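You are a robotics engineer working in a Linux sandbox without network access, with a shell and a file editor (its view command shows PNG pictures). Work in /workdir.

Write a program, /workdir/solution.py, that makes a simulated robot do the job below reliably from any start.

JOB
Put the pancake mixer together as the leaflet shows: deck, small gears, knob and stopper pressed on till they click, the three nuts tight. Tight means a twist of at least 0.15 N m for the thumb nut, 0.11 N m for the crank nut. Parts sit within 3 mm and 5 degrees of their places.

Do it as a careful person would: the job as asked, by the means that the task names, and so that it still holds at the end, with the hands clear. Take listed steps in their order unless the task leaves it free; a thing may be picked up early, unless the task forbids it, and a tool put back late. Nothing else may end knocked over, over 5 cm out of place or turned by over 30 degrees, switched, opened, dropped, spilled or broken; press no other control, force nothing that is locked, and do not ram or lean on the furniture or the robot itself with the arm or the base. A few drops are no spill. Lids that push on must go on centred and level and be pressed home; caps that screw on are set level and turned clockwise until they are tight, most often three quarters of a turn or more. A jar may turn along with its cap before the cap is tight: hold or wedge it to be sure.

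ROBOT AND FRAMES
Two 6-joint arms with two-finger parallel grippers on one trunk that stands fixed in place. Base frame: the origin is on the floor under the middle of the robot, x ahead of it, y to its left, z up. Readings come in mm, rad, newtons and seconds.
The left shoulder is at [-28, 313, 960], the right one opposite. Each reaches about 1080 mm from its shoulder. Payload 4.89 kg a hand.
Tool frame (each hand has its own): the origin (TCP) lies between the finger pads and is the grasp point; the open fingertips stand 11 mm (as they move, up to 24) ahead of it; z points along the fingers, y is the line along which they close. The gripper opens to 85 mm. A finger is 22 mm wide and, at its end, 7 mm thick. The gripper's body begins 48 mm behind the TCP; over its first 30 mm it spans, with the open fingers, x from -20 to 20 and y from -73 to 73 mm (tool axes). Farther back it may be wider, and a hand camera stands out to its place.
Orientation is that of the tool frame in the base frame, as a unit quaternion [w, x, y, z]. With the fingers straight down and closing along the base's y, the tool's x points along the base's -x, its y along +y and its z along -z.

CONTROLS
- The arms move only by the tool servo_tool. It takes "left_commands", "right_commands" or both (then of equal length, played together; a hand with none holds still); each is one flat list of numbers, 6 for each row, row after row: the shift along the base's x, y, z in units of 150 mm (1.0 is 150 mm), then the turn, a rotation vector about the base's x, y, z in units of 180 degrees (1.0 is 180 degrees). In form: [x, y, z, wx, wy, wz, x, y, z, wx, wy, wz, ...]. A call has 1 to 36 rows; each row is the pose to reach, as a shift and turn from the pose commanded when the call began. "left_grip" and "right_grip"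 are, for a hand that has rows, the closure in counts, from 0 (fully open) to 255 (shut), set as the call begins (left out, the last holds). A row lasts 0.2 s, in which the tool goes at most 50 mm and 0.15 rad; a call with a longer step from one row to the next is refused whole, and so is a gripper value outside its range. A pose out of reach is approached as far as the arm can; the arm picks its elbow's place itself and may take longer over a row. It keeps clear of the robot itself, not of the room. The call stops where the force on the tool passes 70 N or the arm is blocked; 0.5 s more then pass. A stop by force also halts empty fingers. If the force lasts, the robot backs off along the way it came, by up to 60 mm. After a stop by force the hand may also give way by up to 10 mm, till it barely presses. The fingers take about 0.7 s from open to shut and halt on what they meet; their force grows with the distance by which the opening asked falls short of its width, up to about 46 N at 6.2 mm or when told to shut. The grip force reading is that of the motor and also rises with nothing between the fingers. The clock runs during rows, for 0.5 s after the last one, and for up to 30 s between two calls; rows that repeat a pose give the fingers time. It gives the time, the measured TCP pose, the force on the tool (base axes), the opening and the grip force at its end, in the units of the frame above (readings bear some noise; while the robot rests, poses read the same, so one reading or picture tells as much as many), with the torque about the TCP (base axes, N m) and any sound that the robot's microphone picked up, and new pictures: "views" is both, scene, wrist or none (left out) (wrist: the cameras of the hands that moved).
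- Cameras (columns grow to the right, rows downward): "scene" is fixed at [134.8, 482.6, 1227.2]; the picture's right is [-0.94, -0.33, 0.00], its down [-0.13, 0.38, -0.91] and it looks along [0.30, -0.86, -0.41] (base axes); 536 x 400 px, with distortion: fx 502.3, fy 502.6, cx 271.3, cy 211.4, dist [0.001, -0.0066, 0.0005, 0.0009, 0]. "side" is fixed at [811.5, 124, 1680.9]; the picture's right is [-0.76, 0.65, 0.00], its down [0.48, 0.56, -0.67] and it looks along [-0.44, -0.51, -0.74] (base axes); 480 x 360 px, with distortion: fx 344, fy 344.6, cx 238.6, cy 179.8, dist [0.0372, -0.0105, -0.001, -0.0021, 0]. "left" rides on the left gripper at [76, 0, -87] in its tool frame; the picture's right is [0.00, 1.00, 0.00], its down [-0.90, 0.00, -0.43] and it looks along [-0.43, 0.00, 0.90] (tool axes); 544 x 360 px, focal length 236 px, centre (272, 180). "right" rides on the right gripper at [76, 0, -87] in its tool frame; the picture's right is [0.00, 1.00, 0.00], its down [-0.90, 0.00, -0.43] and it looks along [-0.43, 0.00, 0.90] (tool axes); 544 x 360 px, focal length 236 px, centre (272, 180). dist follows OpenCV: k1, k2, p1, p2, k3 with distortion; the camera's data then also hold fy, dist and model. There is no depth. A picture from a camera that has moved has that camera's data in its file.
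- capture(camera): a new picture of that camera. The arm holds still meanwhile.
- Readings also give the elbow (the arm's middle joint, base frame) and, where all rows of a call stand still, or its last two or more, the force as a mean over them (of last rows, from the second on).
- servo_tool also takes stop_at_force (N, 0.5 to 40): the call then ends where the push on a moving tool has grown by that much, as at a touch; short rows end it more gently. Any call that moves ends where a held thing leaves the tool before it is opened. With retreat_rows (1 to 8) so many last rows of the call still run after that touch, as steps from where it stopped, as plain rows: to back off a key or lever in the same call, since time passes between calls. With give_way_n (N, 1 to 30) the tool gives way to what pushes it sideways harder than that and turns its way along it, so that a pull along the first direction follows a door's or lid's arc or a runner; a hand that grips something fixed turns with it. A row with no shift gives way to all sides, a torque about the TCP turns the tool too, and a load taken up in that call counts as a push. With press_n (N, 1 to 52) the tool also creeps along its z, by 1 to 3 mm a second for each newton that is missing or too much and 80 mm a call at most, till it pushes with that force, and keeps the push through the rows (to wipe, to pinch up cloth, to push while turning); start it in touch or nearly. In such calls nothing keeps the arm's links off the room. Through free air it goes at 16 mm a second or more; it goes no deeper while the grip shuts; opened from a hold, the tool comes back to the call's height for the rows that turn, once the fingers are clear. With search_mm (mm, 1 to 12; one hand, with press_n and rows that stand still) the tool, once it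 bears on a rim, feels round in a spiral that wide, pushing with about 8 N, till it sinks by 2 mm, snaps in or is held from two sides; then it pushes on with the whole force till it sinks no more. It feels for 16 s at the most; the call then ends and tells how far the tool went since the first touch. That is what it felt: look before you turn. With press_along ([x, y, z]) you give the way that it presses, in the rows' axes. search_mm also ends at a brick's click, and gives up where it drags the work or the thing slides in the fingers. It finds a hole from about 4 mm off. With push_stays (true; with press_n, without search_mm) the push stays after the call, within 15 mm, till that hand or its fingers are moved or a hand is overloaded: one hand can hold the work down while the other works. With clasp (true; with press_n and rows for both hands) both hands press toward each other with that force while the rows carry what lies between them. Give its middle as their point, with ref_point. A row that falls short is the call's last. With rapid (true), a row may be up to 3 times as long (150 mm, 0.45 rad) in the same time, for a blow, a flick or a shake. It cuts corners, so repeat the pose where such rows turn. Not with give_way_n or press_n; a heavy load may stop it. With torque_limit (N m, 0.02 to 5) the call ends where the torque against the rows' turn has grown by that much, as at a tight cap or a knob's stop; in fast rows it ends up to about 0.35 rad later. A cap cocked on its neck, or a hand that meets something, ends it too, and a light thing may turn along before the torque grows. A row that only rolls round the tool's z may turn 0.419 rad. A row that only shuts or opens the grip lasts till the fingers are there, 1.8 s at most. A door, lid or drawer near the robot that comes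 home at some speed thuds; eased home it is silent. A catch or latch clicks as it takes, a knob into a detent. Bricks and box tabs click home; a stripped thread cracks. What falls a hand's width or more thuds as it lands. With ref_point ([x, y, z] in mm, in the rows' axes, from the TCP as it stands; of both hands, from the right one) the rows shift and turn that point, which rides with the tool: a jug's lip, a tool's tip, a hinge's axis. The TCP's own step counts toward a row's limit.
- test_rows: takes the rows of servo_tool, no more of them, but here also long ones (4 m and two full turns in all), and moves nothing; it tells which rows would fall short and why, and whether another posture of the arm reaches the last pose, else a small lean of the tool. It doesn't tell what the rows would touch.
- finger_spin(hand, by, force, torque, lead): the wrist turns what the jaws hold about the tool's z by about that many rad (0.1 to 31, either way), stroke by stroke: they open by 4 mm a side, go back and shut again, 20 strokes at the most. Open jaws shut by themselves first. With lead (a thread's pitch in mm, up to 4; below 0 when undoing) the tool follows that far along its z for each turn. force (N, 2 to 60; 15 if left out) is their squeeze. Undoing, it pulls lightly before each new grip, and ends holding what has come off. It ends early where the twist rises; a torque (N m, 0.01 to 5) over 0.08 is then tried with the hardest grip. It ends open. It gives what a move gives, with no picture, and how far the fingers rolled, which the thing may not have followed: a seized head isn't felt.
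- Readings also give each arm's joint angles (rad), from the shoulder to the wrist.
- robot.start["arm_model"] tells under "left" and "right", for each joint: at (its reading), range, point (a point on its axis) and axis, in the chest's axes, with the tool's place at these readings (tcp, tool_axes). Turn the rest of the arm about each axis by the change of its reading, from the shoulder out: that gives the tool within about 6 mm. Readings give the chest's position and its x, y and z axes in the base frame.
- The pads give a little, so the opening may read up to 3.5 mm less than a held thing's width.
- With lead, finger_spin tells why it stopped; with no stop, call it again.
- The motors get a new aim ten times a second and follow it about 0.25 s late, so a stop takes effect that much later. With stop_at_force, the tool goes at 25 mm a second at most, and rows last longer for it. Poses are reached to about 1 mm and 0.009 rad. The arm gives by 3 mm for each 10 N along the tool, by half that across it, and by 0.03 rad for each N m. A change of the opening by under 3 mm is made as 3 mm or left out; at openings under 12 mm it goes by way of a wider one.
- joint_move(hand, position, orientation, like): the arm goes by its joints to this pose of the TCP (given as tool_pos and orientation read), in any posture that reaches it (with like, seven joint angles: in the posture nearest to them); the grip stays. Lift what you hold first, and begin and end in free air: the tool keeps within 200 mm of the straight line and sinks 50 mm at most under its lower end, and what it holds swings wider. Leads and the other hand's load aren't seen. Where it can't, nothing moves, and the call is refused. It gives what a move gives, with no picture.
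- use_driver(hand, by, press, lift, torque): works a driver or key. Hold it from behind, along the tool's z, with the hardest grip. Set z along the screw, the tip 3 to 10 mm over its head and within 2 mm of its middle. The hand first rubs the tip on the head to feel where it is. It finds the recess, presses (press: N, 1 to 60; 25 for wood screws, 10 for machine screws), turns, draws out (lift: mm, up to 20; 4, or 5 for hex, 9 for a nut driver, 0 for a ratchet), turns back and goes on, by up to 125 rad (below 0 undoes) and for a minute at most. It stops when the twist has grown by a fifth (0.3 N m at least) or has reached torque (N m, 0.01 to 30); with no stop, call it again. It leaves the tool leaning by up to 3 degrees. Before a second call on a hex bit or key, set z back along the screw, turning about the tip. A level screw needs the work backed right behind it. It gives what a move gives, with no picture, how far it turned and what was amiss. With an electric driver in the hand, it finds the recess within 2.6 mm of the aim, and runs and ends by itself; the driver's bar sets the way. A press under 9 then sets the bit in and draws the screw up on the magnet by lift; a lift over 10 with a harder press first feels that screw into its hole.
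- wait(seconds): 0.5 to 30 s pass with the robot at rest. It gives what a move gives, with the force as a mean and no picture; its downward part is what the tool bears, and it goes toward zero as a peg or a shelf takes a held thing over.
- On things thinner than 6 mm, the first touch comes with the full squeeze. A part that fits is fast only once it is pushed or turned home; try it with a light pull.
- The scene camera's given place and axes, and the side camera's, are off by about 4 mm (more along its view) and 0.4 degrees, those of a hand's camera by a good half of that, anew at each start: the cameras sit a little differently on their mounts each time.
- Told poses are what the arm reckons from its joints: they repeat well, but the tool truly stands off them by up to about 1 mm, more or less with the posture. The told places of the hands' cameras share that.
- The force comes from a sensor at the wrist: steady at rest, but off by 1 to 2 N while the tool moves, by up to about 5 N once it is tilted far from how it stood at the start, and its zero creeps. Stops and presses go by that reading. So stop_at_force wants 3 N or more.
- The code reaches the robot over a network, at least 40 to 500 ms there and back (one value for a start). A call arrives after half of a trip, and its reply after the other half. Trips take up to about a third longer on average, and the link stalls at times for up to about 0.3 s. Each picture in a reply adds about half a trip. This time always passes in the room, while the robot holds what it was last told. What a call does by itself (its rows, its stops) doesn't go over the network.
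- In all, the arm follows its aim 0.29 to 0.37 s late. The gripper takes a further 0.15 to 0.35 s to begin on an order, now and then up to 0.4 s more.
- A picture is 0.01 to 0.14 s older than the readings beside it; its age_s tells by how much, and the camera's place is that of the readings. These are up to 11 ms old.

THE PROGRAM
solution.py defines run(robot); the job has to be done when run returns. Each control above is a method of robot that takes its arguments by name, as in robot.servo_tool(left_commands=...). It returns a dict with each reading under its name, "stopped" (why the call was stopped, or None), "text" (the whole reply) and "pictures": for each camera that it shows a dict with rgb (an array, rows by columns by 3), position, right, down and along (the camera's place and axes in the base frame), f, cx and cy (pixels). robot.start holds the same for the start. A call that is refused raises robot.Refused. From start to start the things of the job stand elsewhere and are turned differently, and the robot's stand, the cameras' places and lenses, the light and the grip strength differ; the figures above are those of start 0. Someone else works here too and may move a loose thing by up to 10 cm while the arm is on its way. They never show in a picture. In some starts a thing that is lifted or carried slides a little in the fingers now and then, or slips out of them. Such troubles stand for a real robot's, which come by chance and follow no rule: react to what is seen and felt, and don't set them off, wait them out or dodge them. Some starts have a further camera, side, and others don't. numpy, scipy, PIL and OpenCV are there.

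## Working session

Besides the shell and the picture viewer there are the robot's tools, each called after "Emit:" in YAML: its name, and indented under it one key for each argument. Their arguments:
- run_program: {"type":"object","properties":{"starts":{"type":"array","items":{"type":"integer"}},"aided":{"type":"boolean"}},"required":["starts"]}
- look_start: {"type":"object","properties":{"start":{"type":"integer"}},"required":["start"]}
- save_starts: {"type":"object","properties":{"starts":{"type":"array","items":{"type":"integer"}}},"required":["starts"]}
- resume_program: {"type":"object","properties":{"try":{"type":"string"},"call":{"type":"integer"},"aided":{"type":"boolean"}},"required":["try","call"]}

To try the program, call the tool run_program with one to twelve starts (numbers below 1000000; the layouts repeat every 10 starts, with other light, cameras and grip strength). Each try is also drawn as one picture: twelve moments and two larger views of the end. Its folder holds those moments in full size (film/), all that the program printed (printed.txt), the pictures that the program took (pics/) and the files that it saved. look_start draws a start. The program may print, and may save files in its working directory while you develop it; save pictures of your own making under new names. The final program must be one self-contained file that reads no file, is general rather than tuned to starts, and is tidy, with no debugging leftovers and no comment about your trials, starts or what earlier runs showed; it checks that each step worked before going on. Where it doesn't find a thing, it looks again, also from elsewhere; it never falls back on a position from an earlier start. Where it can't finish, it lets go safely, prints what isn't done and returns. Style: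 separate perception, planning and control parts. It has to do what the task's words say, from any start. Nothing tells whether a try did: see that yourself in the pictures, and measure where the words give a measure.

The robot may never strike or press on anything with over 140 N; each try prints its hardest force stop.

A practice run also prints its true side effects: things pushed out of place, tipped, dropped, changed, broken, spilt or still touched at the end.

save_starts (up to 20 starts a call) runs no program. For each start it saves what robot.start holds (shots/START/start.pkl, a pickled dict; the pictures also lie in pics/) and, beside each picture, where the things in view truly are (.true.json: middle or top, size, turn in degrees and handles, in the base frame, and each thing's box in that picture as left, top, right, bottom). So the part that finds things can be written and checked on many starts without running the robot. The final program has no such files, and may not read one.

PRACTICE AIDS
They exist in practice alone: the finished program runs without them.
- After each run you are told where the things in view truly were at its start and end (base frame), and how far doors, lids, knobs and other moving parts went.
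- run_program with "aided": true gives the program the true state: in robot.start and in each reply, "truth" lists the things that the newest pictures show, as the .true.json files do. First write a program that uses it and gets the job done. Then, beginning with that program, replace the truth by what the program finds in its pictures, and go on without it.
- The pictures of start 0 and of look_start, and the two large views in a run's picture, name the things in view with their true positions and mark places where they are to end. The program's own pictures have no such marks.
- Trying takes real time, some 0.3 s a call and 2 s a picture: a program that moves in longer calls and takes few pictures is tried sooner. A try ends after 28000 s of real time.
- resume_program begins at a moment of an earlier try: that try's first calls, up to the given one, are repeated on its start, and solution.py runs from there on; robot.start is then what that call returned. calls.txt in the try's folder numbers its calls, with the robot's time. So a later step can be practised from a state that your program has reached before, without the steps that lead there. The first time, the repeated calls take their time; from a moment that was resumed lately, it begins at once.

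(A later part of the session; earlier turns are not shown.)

```bash
cd /workdir && cat src/28_recognise.py src/40_kin.py src/42_scene.py
```

```text
# ======================================================================================
# Perception: finding the parts
# ======================================================================================


def silhouette(lens, hulls, placed, size):
    mask = np.zeros(size, np.uint8)
    for hull in hulls:
        corners = np.clip(lens.project(apply(placed, hull)), -2000, 2000)
        cv2.fillConvexPoly(mask, cv2.convexHull(np.int32(np.round(8 * corners))), 1, shift=3)
    return mask


def covered_by(things, view, margin=2):
    """The pixels of a view that these things fill."""
    mask = np.zeros(view.free.shape, np.uint8)
    for thing in things:
        if view.depth(thing.place) > 30:
            mask |= silhouette(view, thing.shape.hulls, thing.pose, mask.shape)
    return cv2.dilate(mask, np.ones((2 * margin + 1,) * 2)).astype(np.float32)


def evidence(kind, view, known):
    """For each pixel: 1 where it has the kind's colour, -1 where it has not, 0 where that tells nothing."""
    layer = view.layers[kind.colour]
    rivals = [thing for thing in known if thing.kind is not BOARD and thing.kind.colour in LOOK_ALIKES[kind.colour]]
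    signed = 2 * layer - 1
    if kind.colour == "pale":
        boards = [thing for thing in known if thing.kind is BOARD]
        on_blue = cv2.erode(covered_by(boards, view, 0), np.ones((5, 5)))
        signed = np.minimum(signed, on_blue)
        if kind is CRANK_NUT:
            rims = covered_by(boards, view) - on_blue
            busy = cv2.morphologyEx(view.layers["edges"] * (1 - rims), cv2.MORPH_CLOSE, np.ones((7, 7)))
            signed = np.where(on_blue > 0, signed, np.minimum(2 * layer - 1, 1.2 * busy - 0.2))
    return np.minimum(signed, 1 - 1.2 * covered_by(rivals, view)) * view.free


LOOK_ALIKES = {"red": ("red",), "green": (), "orange": ("orange", "tan"), "tan": ("orange", "cream"),
               "dark": ("dark", "blue", "pale", "red", "orange"), "pale": ("pale", "dark", "blue", "cream", "red", "orange", "tan", "green")}


def likely_places(kind, views, known, sheet, allowed, floors, count):
    """The places where the views agree best on the kind's colour."""
    layers = [np.maximum(evidence(kind, view, known), 0) for view in views]
    core, radius = kind.shape.core[2], kind.shape.core_radius
    heights = [floor - TABLE + h for floor in floors for h in ((core, 15) if core > 40 else (core,))]
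    responses = []
    for height in heights:
        agreed = sheet.mean(views, layers, height) ** 2
        if kind is DECK:
            responses.append(0.3 * sheet.disc_mean(agreed, radius) + sheet.circles(views, 87, height + 6, 4))
        else:
            responses.append(sheet.disc_mean(agreed, 0.7 * radius) - 0.5 * sheet.disc_mean(agreed, 2 * radius))
    response, levels = np.max(responses, 0) * allowed, np.argmax(responses, 0)
    cells, places = sheet.everywhere(), []
    while len(places) < count and response.max() > 0.04:
        row, column = np.unravel_index(response.argmax(), response.shape)
        places.append(sheet.points((column, row), heights[levels[row, column]]))
        response[np.linalg.norm(cells[..., :2] - places[-1][:2], axis=-1) < 1.3 * radius] = 0
    return places


class Window(Lens):
    """The evidence of one view around a place, on a scale that suits the part."""
    SIZE = 96

    def __init__(self, kind, view, place, known):
        scale = self.SIZE / (3 * kind.shape.core_radius + 36) * view.depth(place) / view.focal
        shift = self.SIZE / 2 - scale * view.project(place)
        super().__init__(view.camera, view.focal * scale, view.centre * scale + shift)
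        self.evidence = cv2.warpAffine(evidence(kind, view, known), np.c_[scale * np.eye(2), shift], (self.SIZE,) * 2)

    def outline(self, thing):
        return silhouette(self, thing.shape.tinted, thing.pose, self.evidence.shape)


def stances(kind):
    """The orientations from which a search for the part's pose begins."""
    period = kind.shape.period
    yaws = np.arange(0, period - 0.01, rad(15)) if period > 1 else [0.0]
    for lean in rad(kind.leans):
        count = max(1, int(round((36 if kind is BEATER else 20) * np.sin(lean))))
        for bearing, yaw in itertools.product(np.arange(count) * 2 * np.pi / count, yaws):
            yield turn(heading(bearing) * lean) @ turn(EZ * yaw)


def meeting_point(lenses, pixels, near):
    """Where the rays through one pixel of each lens meet."""
    system, pull = 0.01 * np.eye(3), 0.01 * near
    for lens, pixel in zip(lenses, pixels):
        across = np.eye(3) - np.outer(*[lens.rays(pixel)] * 2)
        system, pull = system + across, pull + across @ lens.eye
    return np.linalg.solve(system, pull)


def centroid(mask, otherwise):
    moments = cv2.moments(np.float32(mask))
    return np.array([moments["m10"], moments["m01"]]) / moments["m00"] if moments["m00"] > 3 else otherwise


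def colour_match(thing, windows):
    """How well the thing's outline covers its colour: 1 at best, and less if that colour runs on around it."""
    inside = around = area = 0.0
    for window in windows:
        mask = window.outline(thing)
        inside += np.sum(window.evidence * mask)
        around += np.sum(np.maximum(window.evidence, 0) * (cv2.dilate(mask, np.ones((13, 13))) - mask))
        area += mask.sum()
    return (inside - 0.7 * around) / max(area, 1)


def slide_onto_colour(thing, windows):
    """Shifts the thing, and turns it on the spot, for as long as its outline takes in more of its colour."""
    def score(placed):
        return sum(np.sum(window.evidence * window.outline(Thing(thing.kind, placed))) for window in windows)

    shape, placed = thing.shape, thing.pose
    best = score(placed)
    for size in (0.12, 0.05):
        for nudge in size * np.diag([shape.core_radius] * 3 + [1] * 3)[[0, 1, 2] + [5] * int(shape.period > 1)]:
            for twist in (nudge, -nudge):
                while (found := score(moved := twisted(placed, apply(placed, shape.core), twist))) > best + 1:
                    best, placed = found, moved
    return Thing(thing.kind, placed)


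def outline_guesses(kind, windows, place, count):
    """The few poses, each turned differently, whose outlines suit the windows best."""
    for _ in range(4):
        blobs = []
        for window in windows:
            disc = np.zeros(window.evidence.shape, np.float32)
            reach = 1.15 * kind.shape.core_radius * window.focal / window.depth(place)
            cv2.circle(disc, tuple(np.int32(np.round(window.project(place)))), int(reach), 1, -1)
            blobs.append(centroid(np.maximum(window.evidence, 0) * disc, window.project(place)))
        place = meeting_point(windows, blobs, place)
    guesses = []
    for rotation in stances(kind):
        thing = Thing(kind, pose(place - rotation @ kind.shape.core, rotation))
        errors = [blob - centroid(window.outline(thing), blob) for window, blob in zip(windows, blobs)]
        middle = meeting_point(windows, [window.project(place) + e for window, e in zip(windows, errors)], place)
        thing.pose = shifted(thing.pose, middle - place)
        guesses.append((sum(np.sum(window.evidence * window.outline(thing)) for window in windows), thing))
    ranked = [thing for _, thing in sorted(guesses, key=lambda guess: -guess[0])]
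    upright = [thing for thing in ranked if tilt_of(thing.pose) < 0.01]
    return [slide_onto_colour(thing, windows) for thing in dict.fromkeys(upright[:2] + ranked[:count])]


def levelled(thing, height):
    """The thing set upright, with its underside at the height."""
    rotation = swing(thing.pose[:3, 2], EZ) @ thing.pose[:3, :3]
    return Thing(thing.kind, pose(np.r_[(thing.place - rotation @ thing.shape.core)[:2], height], rotation))


def with_best_phase(thing, views, others, **how):
    """Refines a gear from several turns of its teeth, and any other part as it is."""
    turns = np.arange(3) * thing.shape.period / 3 if 0 < thing.shape.period < 1 else [0.0]
    fits = [refine(Thing(thing.kind, thing.pose @ level((0, 0, 0), yaw)), views, others, **how) for yaw in turns]
    return max(fits, key=lambda fit: edge_quality(fit, views, others)) if len(fits) > 1 else fits[0]


def gap_below(thing, known):
    """How far the thing floats above whatever could carry it; negative if it is sunk into something."""
    skin = apply(thing.pose, thing.shape.skin)
    carriers = [other for other in known if other.kind is BOARD or other.fitted and other.kind is not BOWL]
    return min([skin[:, 2].min() - TABLE] + [other.distance(skin).min() for other in carriers])


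def views_of(place, views, known, count):
    """The nearest views that show a place."""
    point = np.reshape(place, (1, 3))
    clear = [view for view in views if view.shows(point)[0] and view.depth(place) > 50
             and not any(other.hides(point, view.eye)[0] for other in known if other.kind is not BOARD)]
    return sorted(clear, key=lambda view: np.linalg.norm(view.eye - place) ** 2 / view.depth(place))[:count]


def recognise(kind, place, views, known, floors):
    """The best pose of such a part near the place, and a merit that is about 1 or more for a true find."""
    views = views_of(place, views, known, 4)
    if len(views) < 2:
        return None, -np.inf
    windows = [Window(kind, view, place, known) for view in views]
    others = [other for other in known if other.kind is not BOARD and other.distance(place) < 90]
    if kind is DECK:
        round_ones = [refine(Thing(kind, level(place - kind.shape.core, yaw)), views, reaches=(8, 5)) for yaw in (0, 2, 4)]
        start = max(round_ones, key=lambda thing: edge_quality(thing, views))
        turned = [Thing(kind, start.pose @ level((0, 0, 0), yaw)) for yaw in rad(np.arange(0, 360, 4))]
        guesses = sorted(turned, key=lambda thing: -edge_quality(thing, views[:2]))[:4]
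    else:
        guesses = outline_guesses(kind, windows, place, 40 if kind.shape.radius < 20 else 12)
    fits = [with_best_phase(guess, views, others, reaches=(4, 3, 2)) for guess in guesses]
    merits = [edge_quality(fit, views, others) + colour_match(fit, windows) * 0.6
              - 0.03 * max(0, abs(gap_below(fit, known)) - 2.5) for fit in fits]
    for index, floor in itertools.product(np.argsort(merits)[-3:], floors):
        fit = fits[index]
        if tilt_of(fit.pose) < rad(12) and abs(fit.place[2] - kind.shape.core[2] - floor) < 4.5:
            fits.append(with_best_phase(levelled(fit, floor), views, others, reaches=(3, 2), prior=UPRIGHT))
            merits.append(edge_quality(fits[-1], views, others) + colour_match(fits[-1], windows) * 0.6 + 0.1)
    return fits[np.argmax(merits)], max(merits)

# ======================================================================================
# Planning: reach, clearance and routes
# ======================================================================================


class Kinematics:
    """Closed-form model of the right arm with its elbow up, measured from the robot's arm model."""

    def __init__(self, start):
        model = start["arm_model"]["right"]
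        point = np.array(model["point"]) + start["chest position"]
        axis = np.array(model["axis"])
        tcp = np.array(model["tcp"]) + start["chest position"]

        def across(v, direction):
            return np.linalg.norm(v - (v @ direction) * direction)

        self.base = point[0]
        self.upper = across(point[3] - point[1], axis[1])
        self.fore = across(point[4] - point[3], axis[1])
        self.side = abs((point[5] - point[0]) @ axis[1])
        self.wrist = abs((point[6] - point[5]) @ axis[5])
        self.hand = abs((tcp - point[5]) @ axis[6])
        self.elbow_range = (model["range"][3][0] + 0.25, model["range"][3][1] - 0.12)
        self.roll_limit = model["range"][6][1] - 0.08

    def _frame(self, position, direction):
        """The wrist's middle, the arm's forward and sideways directions, and the tool's x at zero roll."""
        centre = position - self.hand * direction
        offset = centre - self.base
        reach = np.maximum(np.hypot(offset[..., 0], offset[..., 1]), self.side + 1)
        pan = np.arctan2(offset[..., 1], offset[..., 0]) - np.arcsin(self.side / reach)
        forward = np.stack([np.cos(pan), np.sin(pan), 0 * pan], -1)
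        sideways = np.cross(EZ, forward)
        return centre, forward, sideways, unit(np.cross(sideways, direction))

    def roll(self, tools):
        """The angle of the last joint."""
        direction = tools[..., :3, 2]
        neutral = self._frame(tools[..., :3, 3], direction)[3]
        x = tools[..., :3, 0]
        return np.arctan2(np.sum(np.cross(neutral, x) * direction, -1), np.sum(neutral * x, -1))

    def tool(self, position, direction, roll):
        """The tool pose with its z along direction and the last joint at roll."""
        direction = unit(direction)
        x = turn(direction * roll) @ self._frame(np.asarray(position, float), direction)[3]
        return pose(position, np.column_stack([x, np.cross(direction, x), direction]))

    def solve(self, tools):
        """Whether each pose is within reach, and the middles of the balls that cover the arm's links."""
        position, direction = tools[..., :3, 3], tools[..., :3, 2]
        centre, forward, sideways, neutral = self._frame(position, direction)
        wrist = centre + self.wrist * neutral
        out, up = np.sum((wrist - self.base) * forward, -1), wrist[..., 2] - self.base[2]
        cosine = (out ** 2 + up ** 2 - self.upper ** 2 - self.fore ** 2) / (2 * self.upper * self.fore)
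        bend = np.arccos(np.clip(cosine, -1, 1))
        lift = np.arctan2(up, out) + np.arctan2(self.fore * np.sin(bend), self.upper + self.fore * np.cos(bend))
        elbow = self.base + self.upper * (np.cos(lift)[..., None] * forward + np.sin(lift)[..., None] * EZ)
        knuckle = wrist - self.side * sideways
        reachable = ((bend > self.elbow_range[0]) & (bend < self.elbow_range[1]) & (out > 0)
                     & (np.abs(self.roll(tools)) < self.roll_limit)
                     & (np.abs(np.sum(sideways * direction, -1)) < 0.9))
        links = [(elbow + self.side * sideways, elbow, 2), (elbow, knuckle, 7), (knuckle - 20 * sideways, wrist, 3),
                 (wrist + 15 * neutral, centre, 2), (centre - 15 * direction, centre + 90 * direction, 3)]
        return reachable, np.stack([a + t * (b - a) for a, b, n in links for t in np.linspace(0, 1, n)], -2)

    def path(self, start, end):
        """Poses from start to end, one servo row apart, along which the last joint stays in its range."""
        ends = np.array([start, end])
        rolls, offsets = self.roll(ends), ends[:, :3, 3] - self.base
        bearings = np.arctan2(offsets[:, 1], offsets[:, 0])
        radii = np.hypot(offsets[:, 0], offsets[:, 1])

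        def at(t):
            arc = self.base + np.interp(t, (0, 1), radii) * heading(np.interp(t, (0, 1), bearings))
            position = (1 - t) * start[:3, 3] + t * end[:3, 3]
            if abs(bearings[1] - bearings[0]) > 0.5:
                position[:2] = arc[:2]
            return self.tool(position, (1 - t) * start[:3, 2] + t * end[:3, 2], np.interp(t, (0, 1), rolls))

        probe = [at(t) for t in np.linspace(0, 1, 9)]
        pace = max(max(np.linalg.norm(b[:3, 3] - a[:3, 3]) / 42, np.linalg.norm(turn_between(a, b)) / 0.13)
                   for a, b in zip(probe, probe[1:]))
        count = max(1, int(np.ceil(8 * pace)))
        return [at(t) for t in np.arange(1, count + 1) / count]



class Scene:
    """All that is known to stand on or near the table."""
    ARM_RADIUS = 58.0
    CLUTTER_BEHIND, CLUTTER_HEIGHT = 85.0, 190.0

    def __init__(self):
        self.things, self.leaflet, self.row, self.idle_arm = [], None, None, np.zeros((0, 3))

    def of(self, kind, fitted=None):
        return [thing for thing in self.things if thing.kind is kind and fitted in (None, thing.fitted)]

    def but(self, *things):
        return [thing for thing in self.things if thing not in things]

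    def room_distance(self, points):
        """The distance from the table, the leaflet and the idle arm."""
        found = points[..., 2] - TABLE
        if self.leaflet is not None:
            x, y, z = np.moveaxis(apply(inverse(self.leaflet), points), -1, 0)
            front = z * np.sin(LEAFLET_LEAN) - y * np.cos(LEAFLET_LEAN)
            found = np.minimum(found, np.max([front, np.abs(x) - LEAFLET_HALF, z - LEAFLET_HEIGHT], 0) - 6)
        if len(self.idle_arm) and points[..., 1].max() > self.idle_arm[:, 1].min() - 200:
            found = np.minimum(found, np.linalg.norm(points[..., None, :] - self.idle_arm, axis=-1).min(-1) - 100)
        return found

    def clutter_distance(self, points):
        """The distance from the strip beside the leaflet, where things stand that are not part of the job."""
        if self.leaflet is None:
            return np.full(points.shape[:-1], np.inf)
        depth = (points - self.leaflet[:3, 3]) @ self.row[:3, 1]
        return np.maximum(self.CLUTTER_BEHIND - depth, points[..., 2] - TABLE - self.CLUTTER_HEIGHT)

    def clearance(self, points, skip=(), enough=30.0):
        """The least distance of the points from everything but the things to skip."""
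        least = min(self.room_distance(points).min(), enough)
        for thing in self.but(*skip):
            local = apply(inverse(thing.pose), points)
            near = np.all(np.abs(local - thing.shape.middle) < thing.shape.half_size + max(least, 0), axis=1)
            if near.any():
                least = min(least, thing.shape.distance(local[near]).min())
        return least


@dataclass
class Load:
    """A part in the hand, with its pose in the tool frame."""
    kind: Kind
    held: np.ndarray
    width: float

    def at(self, tool):
        return Thing(self.kind, tool @ self.held)


class Planner:
    """Chooses poses and routes for the right hand that are within reach and clear of the scene."""

    def __init__(self, kinematics, scene):
        self.kinematics, self.scene = kinematics, scene

    def room(self, tool, opening, skip=(), load=None):
        """The room that fingers and load have; the rest of hand and arm must keep some way further off."""
        reachable, links = self.kinematics.solve(tool)
        if not reachable:
            return -np.inf
        scene = self.scene
        fingers, hand = (apply(tool, points) for points in gripper_points(round(opening)))
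        if load:
            fingers = np.vstack([fingers, apply(tool @ load.held, load.kind.shape.skin)])
        arm = min(scene.clearance(links, skip, 200), scene.clutter_distance(links).min()) - scene.ARM_RADIUS
        return min(arm - 8, scene.clearance(hand, skip, 40) - 4, scene.clutter_distance(hand).min(),
                   scene.clearance(fingers, skip))

    def raised(self, tool, height):
        """The pose lifted to a height, and drawn in towards the robot if need be to stay within reach."""
        inward = unit(np.r_[(self.kinematics.base - tool[:3, 3])[:2], 0])
        for pull in (0, 20, -20, 45, -45, 80, 120, 180):
            above = shifted(tool, max(height - tool[2, 3], 0) * EZ + pull * inward)
            if self.kinematics.solve(above)[0]:
                break
        return above

    def route(self, start, goal, opening, load=None):
        """The legs of the lowest clear way from start to goal, each a list of poses one servo row apart."""
        def room_along(begin, leg):
            between = [shifted(b, (a[:3, 3] - b[:3, 3]) / 2) for a, b in zip([begin] + leg, leg)]
            return min(self.room(tool, opening, load=load) for tool in leg + between)

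        at_start, at_goal = (min(self.room(tool, opening, load=load), 12) - 3 for tool in (start, goal))
        straight = self.kinematics.path(start, goal)
        if room_along(start, straight) > 18:
            return [straight]
        for height in np.arange(max(start[2, 3], goal[2, 3]), TABLE + 460, 25):
            stops = [start, self.raised(start, height), self.raised(goal, height), goal]
            legs = [self.kinematics.path(a, b) for a, b in zip(stops, stops[1:])]
            if all(room_along(stops[i], legs[i]) >= need for i, need in ((1, 18), (2, at_goal), (0, at_start))):
                return [leg for a, leg in zip(stops, legs) if not np.allclose(a, leg[-1], atol=1e-3)]
        raise Trouble("there is no clear way for the arm")

    def viewpoints(self, mount, now, target, distance, count, spread=12.0, leans=(0.0, 0.35, 0.7), skip=()):
        """Tool poses from which the camera sees the target from different sides, in a handy order."""
        kinematics = self.kinematics
        outward = np.arctan2(*(target - kinematics.base)[1::-1])
        probes = target + spread * np.vstack([EZ * 0, EX, -EX, EY, -EY])
        screens = [thing for thing in self.scene.but(*skip) if thing.kind is not BOARD and thing.distance(target) < 200]
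        options = []
        for lean, side, roll, more in itertools.product(leans, (0, 1.6, -1.6), np.arange(-2.7, 2.8, 0.45), (0, 45, 100)):
            if lean or not side:
                direction, position = np.sin(lean) * heading(outward + side) - np.cos(lean) * EZ, target
                for _ in range(3):
                    tool = kinematics.tool(position, direction, roll)
                    position = target - tool[:3, :3] @ apply(mount, (0, -0.06 * distance, distance + more))
                options.append((0.004 * more + 0.25 * lean + 0.02 * abs(roll), kinematics.tool(position, direction, roll)))
        costs, tools = (np.array(column) for column in zip(*options))
        eyes = (tools @ mount)[:, :3, 3]
        rays = unit(eyes - target)
        costs += np.where(kinematics.solve(tools)[0], 2 * np.maximum(angle(rays, EZ) - 0.75, 0), np.inf)
        chosen, apart, checked = [], np.full(len(tools), 0.8), set()
        while len(chosen) < count and np.isfinite(costs).any():
            best = np.argmin(costs - apart)
            if best in checked:
                chosen.append(tools[best])
                costs[best], apart = np.inf, np.minimum(apart, angle(rays, rays[best]))
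            elif self.room(tools[best], OPEN) < 20:
                costs[best] = np.inf
            else:
                costs[best] += np.any([thing.hides(probes, eyes[best]) for thing in screens] or [[0]], 0).mean()
                checked.add(best)
        chosen.sort(key=kinematics.roll)
        if chosen and abs(kinematics.roll(now) - kinematics.roll(chosen[0])) > abs(kinematics.roll(now) - kinematics.roll(chosen[-1])):
            chosen.reverse()
        return chosen
```

```bash
cd /workdir && cat src/60_arm.py src/62_eyes.py dev/base.py dev/e9.py dev/t9.py dev/t10.py
```

```text
# ======================================================================================
# Control: the arm
# ======================================================================================


def pose_in(reading, side):
    w, x, y, z = reading[side + "_orientation"]
    return pose(reading[side + "_tool_pos"], Rotation.from_quat([x, y, z, w]).as_matrix())


def rows_from(origin, tools):
    return [float(value) for tool in tools
            for value in np.r_[(tool[:3, 3] - origin[:3, 3]) / 150, turn_between(origin, tool) / np.pi]]


def counts_for(opening):
    return int(np.interp(opening, (0, 8.4, 18.4, 24.8, 32.4, 45.2, 54.8, 72.4, 85), (255, 230, 200, 180, 160, 120, 90, 40, 0)))


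class Arm:
    """Moves the right hand, and keeps its newest readings and what the microphone has heard."""

    def __init__(self, robot):
        self.robot, self.reading, self.sounds = robot, robot.start, []
        self.kinematics, self.camera, self.white = Kinematics(robot.start), HandCamera(), None

    @property
    def tool(self):
        return pose_in(self.reading, "right")

    @property
    def opening(self):
        return self.reading["right_opening"]

    @property
    def force(self):
        return np.array(self.reading["right_force"])

    def servo(self, rows, grip=None, **options):
        """One call of the servo; returns why it stopped early, if it did."""
        if grip is not None:
            options["right_grip"] = counts_for(grip)
        try:
            self.reading = self.robot.servo_tool(right_commands=rows, **options)
        except self.robot.Refused as refusal:
            raise Trouble(f"the robot refused a move: {refusal}") from refusal
        self.sounds += [line for line in self.reading["text"].splitlines() if "heard" in line]
        return self.reading["stopped"]

    def stay(self, rows=1, **options):
        return self.servo([0.0] * 6 * rows, **options)

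    def grip(self, opening):
        self.stay(grip=opening)

    def follow(self, legs, **options):
        """Plays the legs of a route, with a short rest at each corner; returns why it stopped early, if it did."""
        tools = [tool for leg in legs for tool in leg + leg[-1:] * 2][:-1]
        while tools:
            origin = self.tool
            turns = np.cumsum([np.linalg.norm(turn_between(a, b)) for a, b in zip([origin] + tools, tools)])
            count = min(36, int(np.sum(turns < 2.9)))
            stopped = self.servo(rows_from(origin, tools[:count]), **options)
            if stopped:
                return stopped
            if np.linalg.norm(self.tool[:3, 3] - tools[count - 1][:3, 3]) > 6:
                return "the hand fell short of its aim"
            tools = tools[count:]
        return None

    def move(self, goal, **options):
        return self.follow([self.kinematics.path(self.tool, goal)], **options)

    def look(self):
        self.stay(views="wrist")
        view = self.camera.view(self.reading["pictures"]["right"], self.tool, self.opening)
        return view if self.white is None else paint(view, self.white)

    def park_left(self):
        """Takes the left hand out of the way; returns points along that arm."""
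        origin = pose_in(self.reading, "left")
        above = shifted(origin, max(TABLE + 380 - origin[2, 3], 0) * EZ)
        aside = pose((380, 560, TABLE + 440), origin[:3, :3])
        tools = [shifted(a, share * (b - a)[:3, 3]) for a, b, count in ((origin, above, 5), (above, aside, 26))
                 for share in np.arange(1, count + 1) / count]
        self.reading = self.robot.servo_tool(left_commands=rows_from(origin, tools))
        hand = pose_in(self.reading, "left")
        joints = [hand[:3, 3], apply(hand, (0, 0, -280)), np.array(self.reading["left_elbow"])]
        return np.vstack([np.linspace(a, b, 5) for a, b in zip(joints, joints[1:])])

# ======================================================================================
# Control: looking around
# ======================================================================================


class Lookout:
    """Takes the camera to where it sees well, and keeps the scene up to date."""

    def __init__(self, arm, planner):
        self.arm, self.planner, self.scene = arm, planner, planner.scene

    def travel(self, goal, load=None, grip=None):
        """Goes to a pose by a clear route."""
        legs = self.planner.route(self.arm.tool, goal, max(self.arm.opening, grip or 0), load)
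        stopped = self.arm.follow(legs, grip=grip) if legs else None
        if stopped:
            raise Trouble(f"a move was cut short: {stopped}")

    def views_around(self, target, distance, count, **how):
        views = []
        for tool in self.planner.viewpoints(self.arm.camera.mount, self.arm.tool, target, distance, count, **how):
            try:
                self.travel(tool, grip=OPEN)
            except Trouble:
                continue
            views.append(self.arm.look())
        return views

    def sweep(self, radius, lean, roll, bearings):
        """Views from high up, on an arc around the arm's shoulder."""
        kinematics, views = self.arm.kinematics, []
        for bearing in rad(bearings):
            position = np.r_[(kinematics.base + radius * heading(bearing))[:2], TABLE + 390]
            self.travel(kinematics.tool(position, np.sin(lean) * heading(bearing) - np.cos(lean) * EZ, roll), grip=OPEN)
            views.append(self.arm.look())
        return views

    def find_furniture(self):
        """Finds the boards, the bowl and the leaflet."""
        arm, scene = self.arm, self.scene
        arm.move(self.planner.raised(arm.tool, TABLE + 390), grip=OPEN)
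        views = self.sweep(400, 0.0, -0.3, (-50, -15, 20, 55)) + self.sweep(620, 0.25, -0.2, (55, 33, 11, -11, -33))
        arm.white = white_of(views)
        boards = find_boards([paint(view, arm.white) for view in views])
        if len(boards) < 2:
            views += self.sweep(520, 0.5, -0.2, (-65, -35, -5, 25, 55))
            boards = find_boards(views)
        if len(boards) < 2:
            raise Trouble("the two boards were not found")
        bowl = find_bowl(views, boards)
        scene.things = boards + [bowl]
        scene.row = row_frame(boards, bowl, arm.kinematics.base)
        scene.leaflet = find_leaflet(views, scene.row)
        return views
import sys,pickle,glob,time;sys.path.insert(0,'/workdir/dev')
import view as V
for f in sorted(glob.glob('/workdir/src/*.py')): exec(compile(open(f).read(),f,'exec'))
np.set_printoptions(precision=2,suppress=True,linewidth=170)
NAMES={'mixer bowl':BOWL,'gear deck':DECK,'filler stopper':STOPPER,'wire beater':BEATER,'small gear':SMALL_GEAR,'large gear wheel':LARGE_GEAR,'gear cover':COVER,'thumb nut':THUMB_NUT,'crank arm':CRANK,'crank nut':CRANK_NUT,'crank knob':KNOB}
def load(s,calibrated=True,only=()):
    d=pickle.load(open(f'/workdir/data/d{s}.pkl' if isinstance(s,int) else s,'rb'));L=d['log'];cam=HandCamera()
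    if calibrated: cam.mount=d['mount']
    w=white_of([cam.view(l['pic'],l['tool'],l['opening']) for l in L[:9]])
    return d,L,[paint(cam.view(l['pic'],l['tool'],l['opening']),w) if not only or l['name'] in only else None for l in L],cam
def draw(things,v,c,half,out=330,img=None):
    u=v.project(c);s=out/(2*half*v.focal/v.depth(c))
    src=v.image[:,:,::-1]/(v.floor*4.6) if img is None else np.dstack([img]*3)
    im=cv2.warpAffine(src,np.array([[s,0,out/2-s*u[0]],[0,s,out/2-s*u[1]]]),(out,out),flags=cv2.INTER_CUBIC)
    im=(255*np.clip(im,0,1)**.7).astype(np.uint8)
    for t in things:
        p=visible_edges(t,v)[0]
        for q in (v.project(apply(t.pose,p)) if len(p) else []): cv2.circle(im,tuple(np.int32(np.clip(((q-u)*s+out/2)*8,-1e6,1e6))),7,(0,255,255),-1,cv2.LINE_AA,3)
    return im
import pickle,time
np.set_printoptions(precision=2,suppress=True,linewidth=200)
NAMES={'mixer bowl':BOWL,'gear deck':DECK,'filler stopper':STOPPER,'wire beater':BEATER,'small gear':SMALL_GEAR,'large gear wheel':LARGE_GEAR,'gear cover':COVER,'thumb nut':THUMB_NUT,'crank arm':CRANK,'crank nut':CRANK_NUT,'crank knob':KNOB}
LOG=[];TAG=['survey',None];TRUTH={}
_look=Arm.look
def look(self):
    v=_look(self);r=self.reading
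    LOG.append(dict(name=TAG[0],thing=TAG[1],pic=r['pictures']['right'],tool=self.tool,opening=self.opening,truth=r['truth']))
    for t in r['truth']: TRUTH[(t['name'],tuple(t['centre']))]=t
    return v
Arm.look=look
_travel=Lookout.travel
def travel(self,*a,**k):
    try: _travel(self,*a,**k)
    except Trouble as e: print('TROUBLE',TAG[0],e,a[0][:3,3],a[0][:3,2],self.arm.tool[:3,3],[l[:200] for l in self.arm.reading['text'].split('\n') if 'reach' in l]);raise
Lookout.travel=travel
def run(robot):
    arm=Arm(robot);scene=Scene();pl=Planner(arm.kinematics,scene);eyes=Lookout(arm,pl);scene.idle_arm=arm.park_left()
    try:
        views=eyes.find_furniture();bowl=scene.of(BOWL)[0];things=list(TRUTH.values())
        for t in things:
            k=NAMES.get(t['name'])
            if k and k is not BOWL:
                T=level([0,0,0],rad(t['yaw']));T=shifted(T,t['centre']-apply(T,k.shape.middle));scene.things.append(Thing(k,T));t['thing']=scene.things[-1]
        scene.things+=find_cups(views,scene.of(BOARD))
        TAG[0]='deck';deck=scene.of(DECK)[0];vs=eyes.views_around(deck.place,250,7,leans=(0,.45),skip=[deck])
        d=arm.camera.calibrate(refine(deck,vs,reaches=(8,5)),vs);print('cal',len(vs),d.pose[:3,3],np.degrees(tilt_of(d.pose)),arm.camera.mount[:3,3]-NOMINAL_MOUNT[:3,3])
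        for i,b in enumerate(sorted(scene.of(BOARD),key=lambda b:np.linalg.norm(b.place-deck.place))):
            TAG[0]='board'
            for c in ((-1,-1),(-1,1),(1,1),(1,-1)):
                eyes.views_around(b.place+scene.row[:3,:2]@np.array(c)*60+[0,0,10],290,1)
        for t in sorted([t for t in things if 'thing' in t],key=lambda t:t['centre'][1]):
            th=t.pop('thing');TAG[:]=t['name'],t
            eyes.views_around(th.place if not t['tilt'] else np.array(t['centre']),150+1.1*th.shape.radius,3,skip=[th])
        TAG[:]='bowl',None;eyes.views_around(bowl.place+[0,0,45],250,3,skip=[bowl]);print('time',arm.reading['time_s'])
    finally:
        for t in TRUTH.values(): t.pop('thing',None)
        pickle.dump(dict(log=LOG,things=things,mount=arm.camera.mount,start={a:b for a,b in robot.start.items() if a!='pictures'}),open('log.pkl','wb'))
from base import *
ims=[]
for s in map(int,sys.argv[1:]):
    d,L,vs,cam=load(s,True,('survey','deck','board'));bv=[v for v in vs if v];t0=time.time();sv=vs[:9]
    boards=find_boards(sv);bowl=find_bowl(sv,boards);row=row_frame(boards,bowl,np.array([60,-420,960]));lf=find_leaflet(sv,row)
    u=[u for u in d['things'] if u['name']=='leaflet'][0];F=level([*u['centre'][:2],740],rad(u['yaw']))@level([0,-97,0]);E=inverse(F)@lf
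    known=boards+[bowl]+find_cups(bv,boards);print('==',s,'leaf',E[:2,3].round(),np.degrees(yaw_of(E)).round())
    sheet=top_view(3,bowl.place,(560,660));P=sheet.everywhere();q=apply(inverse(lf),P)
    allowed=(np.min([b.distance(P) for b in boards],0)<140)&~((np.abs(q[...,0])<215)&(q[...,1]>-5));out=[]
    for kind in LARGEST_FIRST:
        for n in range(kind.count):
            t0=time.time();pl=likely_places(kind,bv,known,sheet,allowed,(745,),3)
            res=[recognise(kind,p,bv,known,(TABLE,BOARD_TOP)) for p in pl]
            if not res or max(r[1] for r in res)<-9: print(kind.name,'NONE',pl);continue
            t,m=max(res,key=lambda r:r[1]);known.append(t);mid=apply(t.pose,t.shape.middle)
            u=min([u for u in d['things'] if NAMES.get(u['name']) is kind],key=lambda u:np.linalg.norm(mid-u['centre']))
            e=mid-u['centre'];bad=np.linalg.norm(e)>5 or abs(np.degrees(tilt_of(t.pose))-u['tilt'])>20
            false=[r[1] for r in res if r[0] and min(np.linalg.norm(apply(r[0].pose,t.shape.middle)-a['centre']) for a in d['things'] if NAMES.get(a['name']) is kind)>15]
            out.append('%s %.2f%s'%(kind.name[:7],m,'/%.2f'%max(false) if false and max(false)>.2 else ''))
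            if bad: print('%-11s'%kind.name,e.round(0),'tilt %.0f/%d'%(np.degrees(tilt_of(t.pose)),u['tilt']),np.array([r[1] for r in res]),np.round(pl).tolist(),'%.1fs'%(time.time()-t0))
    print('  ',', '.join(out))
from base import *
import os
rng=np.random.default_rng(0);ims=[];only=os.environ.get('K','')
for s in map(int,sys.argv[2:]):
    d,L,vs,cam=load(s,True);bv=[v for v,l in zip(vs,L) if l['name'] in('survey','board')]
    boards=find_boards(bv);bowl=find_bowl(bv,boards);known=boards+[bowl]+find_cups(bv,boards);out=[]
    for kind in LARGEST_FIRST:
        idx=[i for i,l in enumerate(L) if NAMES.get(l['name']) is kind]
        for i in range(0,len(idx),3):
            w=[vs[j] for j in idx[i:i+3]];u=L[idx[i]]['thing']
            if not any(a['name']==u['name'] and a['centre']==u['centre'] for a in L[idx[i+2]]['truth']): continue
            t0=time.time();sheet=top_view(2,u['centre'],(90,90));P=sheet.everywhere()
            pl=likely_places(kind,w,known,sheet,np.linalg.norm(P[...,:2]-u['centre'][:2],axis=-1)<(65 if kind is BEATER and u['tilt'] else 30),(745,),2 if kind is BEATER else 1)
            res=[recognise(kind,p,w,known,(TABLE,BOARD_TOP)) for p in pl];res=[r for r in res if r[0]]
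            if not res: print(s,kind.name,'NONE',pl,u['centre']);continue
            t,m=max(res,key=lambda r:r[1]);mid=apply(t.pose,t.shape.middle);tl=np.degrees(tilt_of(t.pose))
            if kind is SMALL_GEAR: tl=min(tl,180-tl);u['tilt']=min(u['tilt'],180-u['tilt'])
            e=mid-u['centre'];bad=np.linalg.norm(e)>2.5 or abs(tl-u['tilt'])>(4 if u['tilt'] else .1) or (kind.shape.period>1 and abs(wrap(np.degrees(yaw_of(t.pose))-u['yaw'],np.degrees(kind.shape.period)))>4)
            out.append('%s %.2f %.0fs'%(kind.name[:7],m,time.time()-t0))
            if bad:
                print(s,'%-11s'%kind.name,e.round(1),'tilt %.0f/%d'%(tl,u['tilt']),'yaw %.0f/%d'%(np.degrees(yaw_of(t.pose)),u['yaw']),'m %.2f q %.2f gap %.1f'%(m,edge_quality(t,w),gap_below(t,known)),'%.1fs'%(time.time()-t0))
                ims+=[draw([t],v,mid,kind.shape.radius*1.5,200) for v in w]+[draw([],w[0],mid,kind.shape.radius*1.5,200,evidence(kind,w[0],known)/2+.5)]
            known.append(t)
    print('  ',s,', '.join(out))
if ims: cv2.imwrite(f'/workdir/tmp/{sys.argv[1]}.png',V.grid(ims[:64],8))
```

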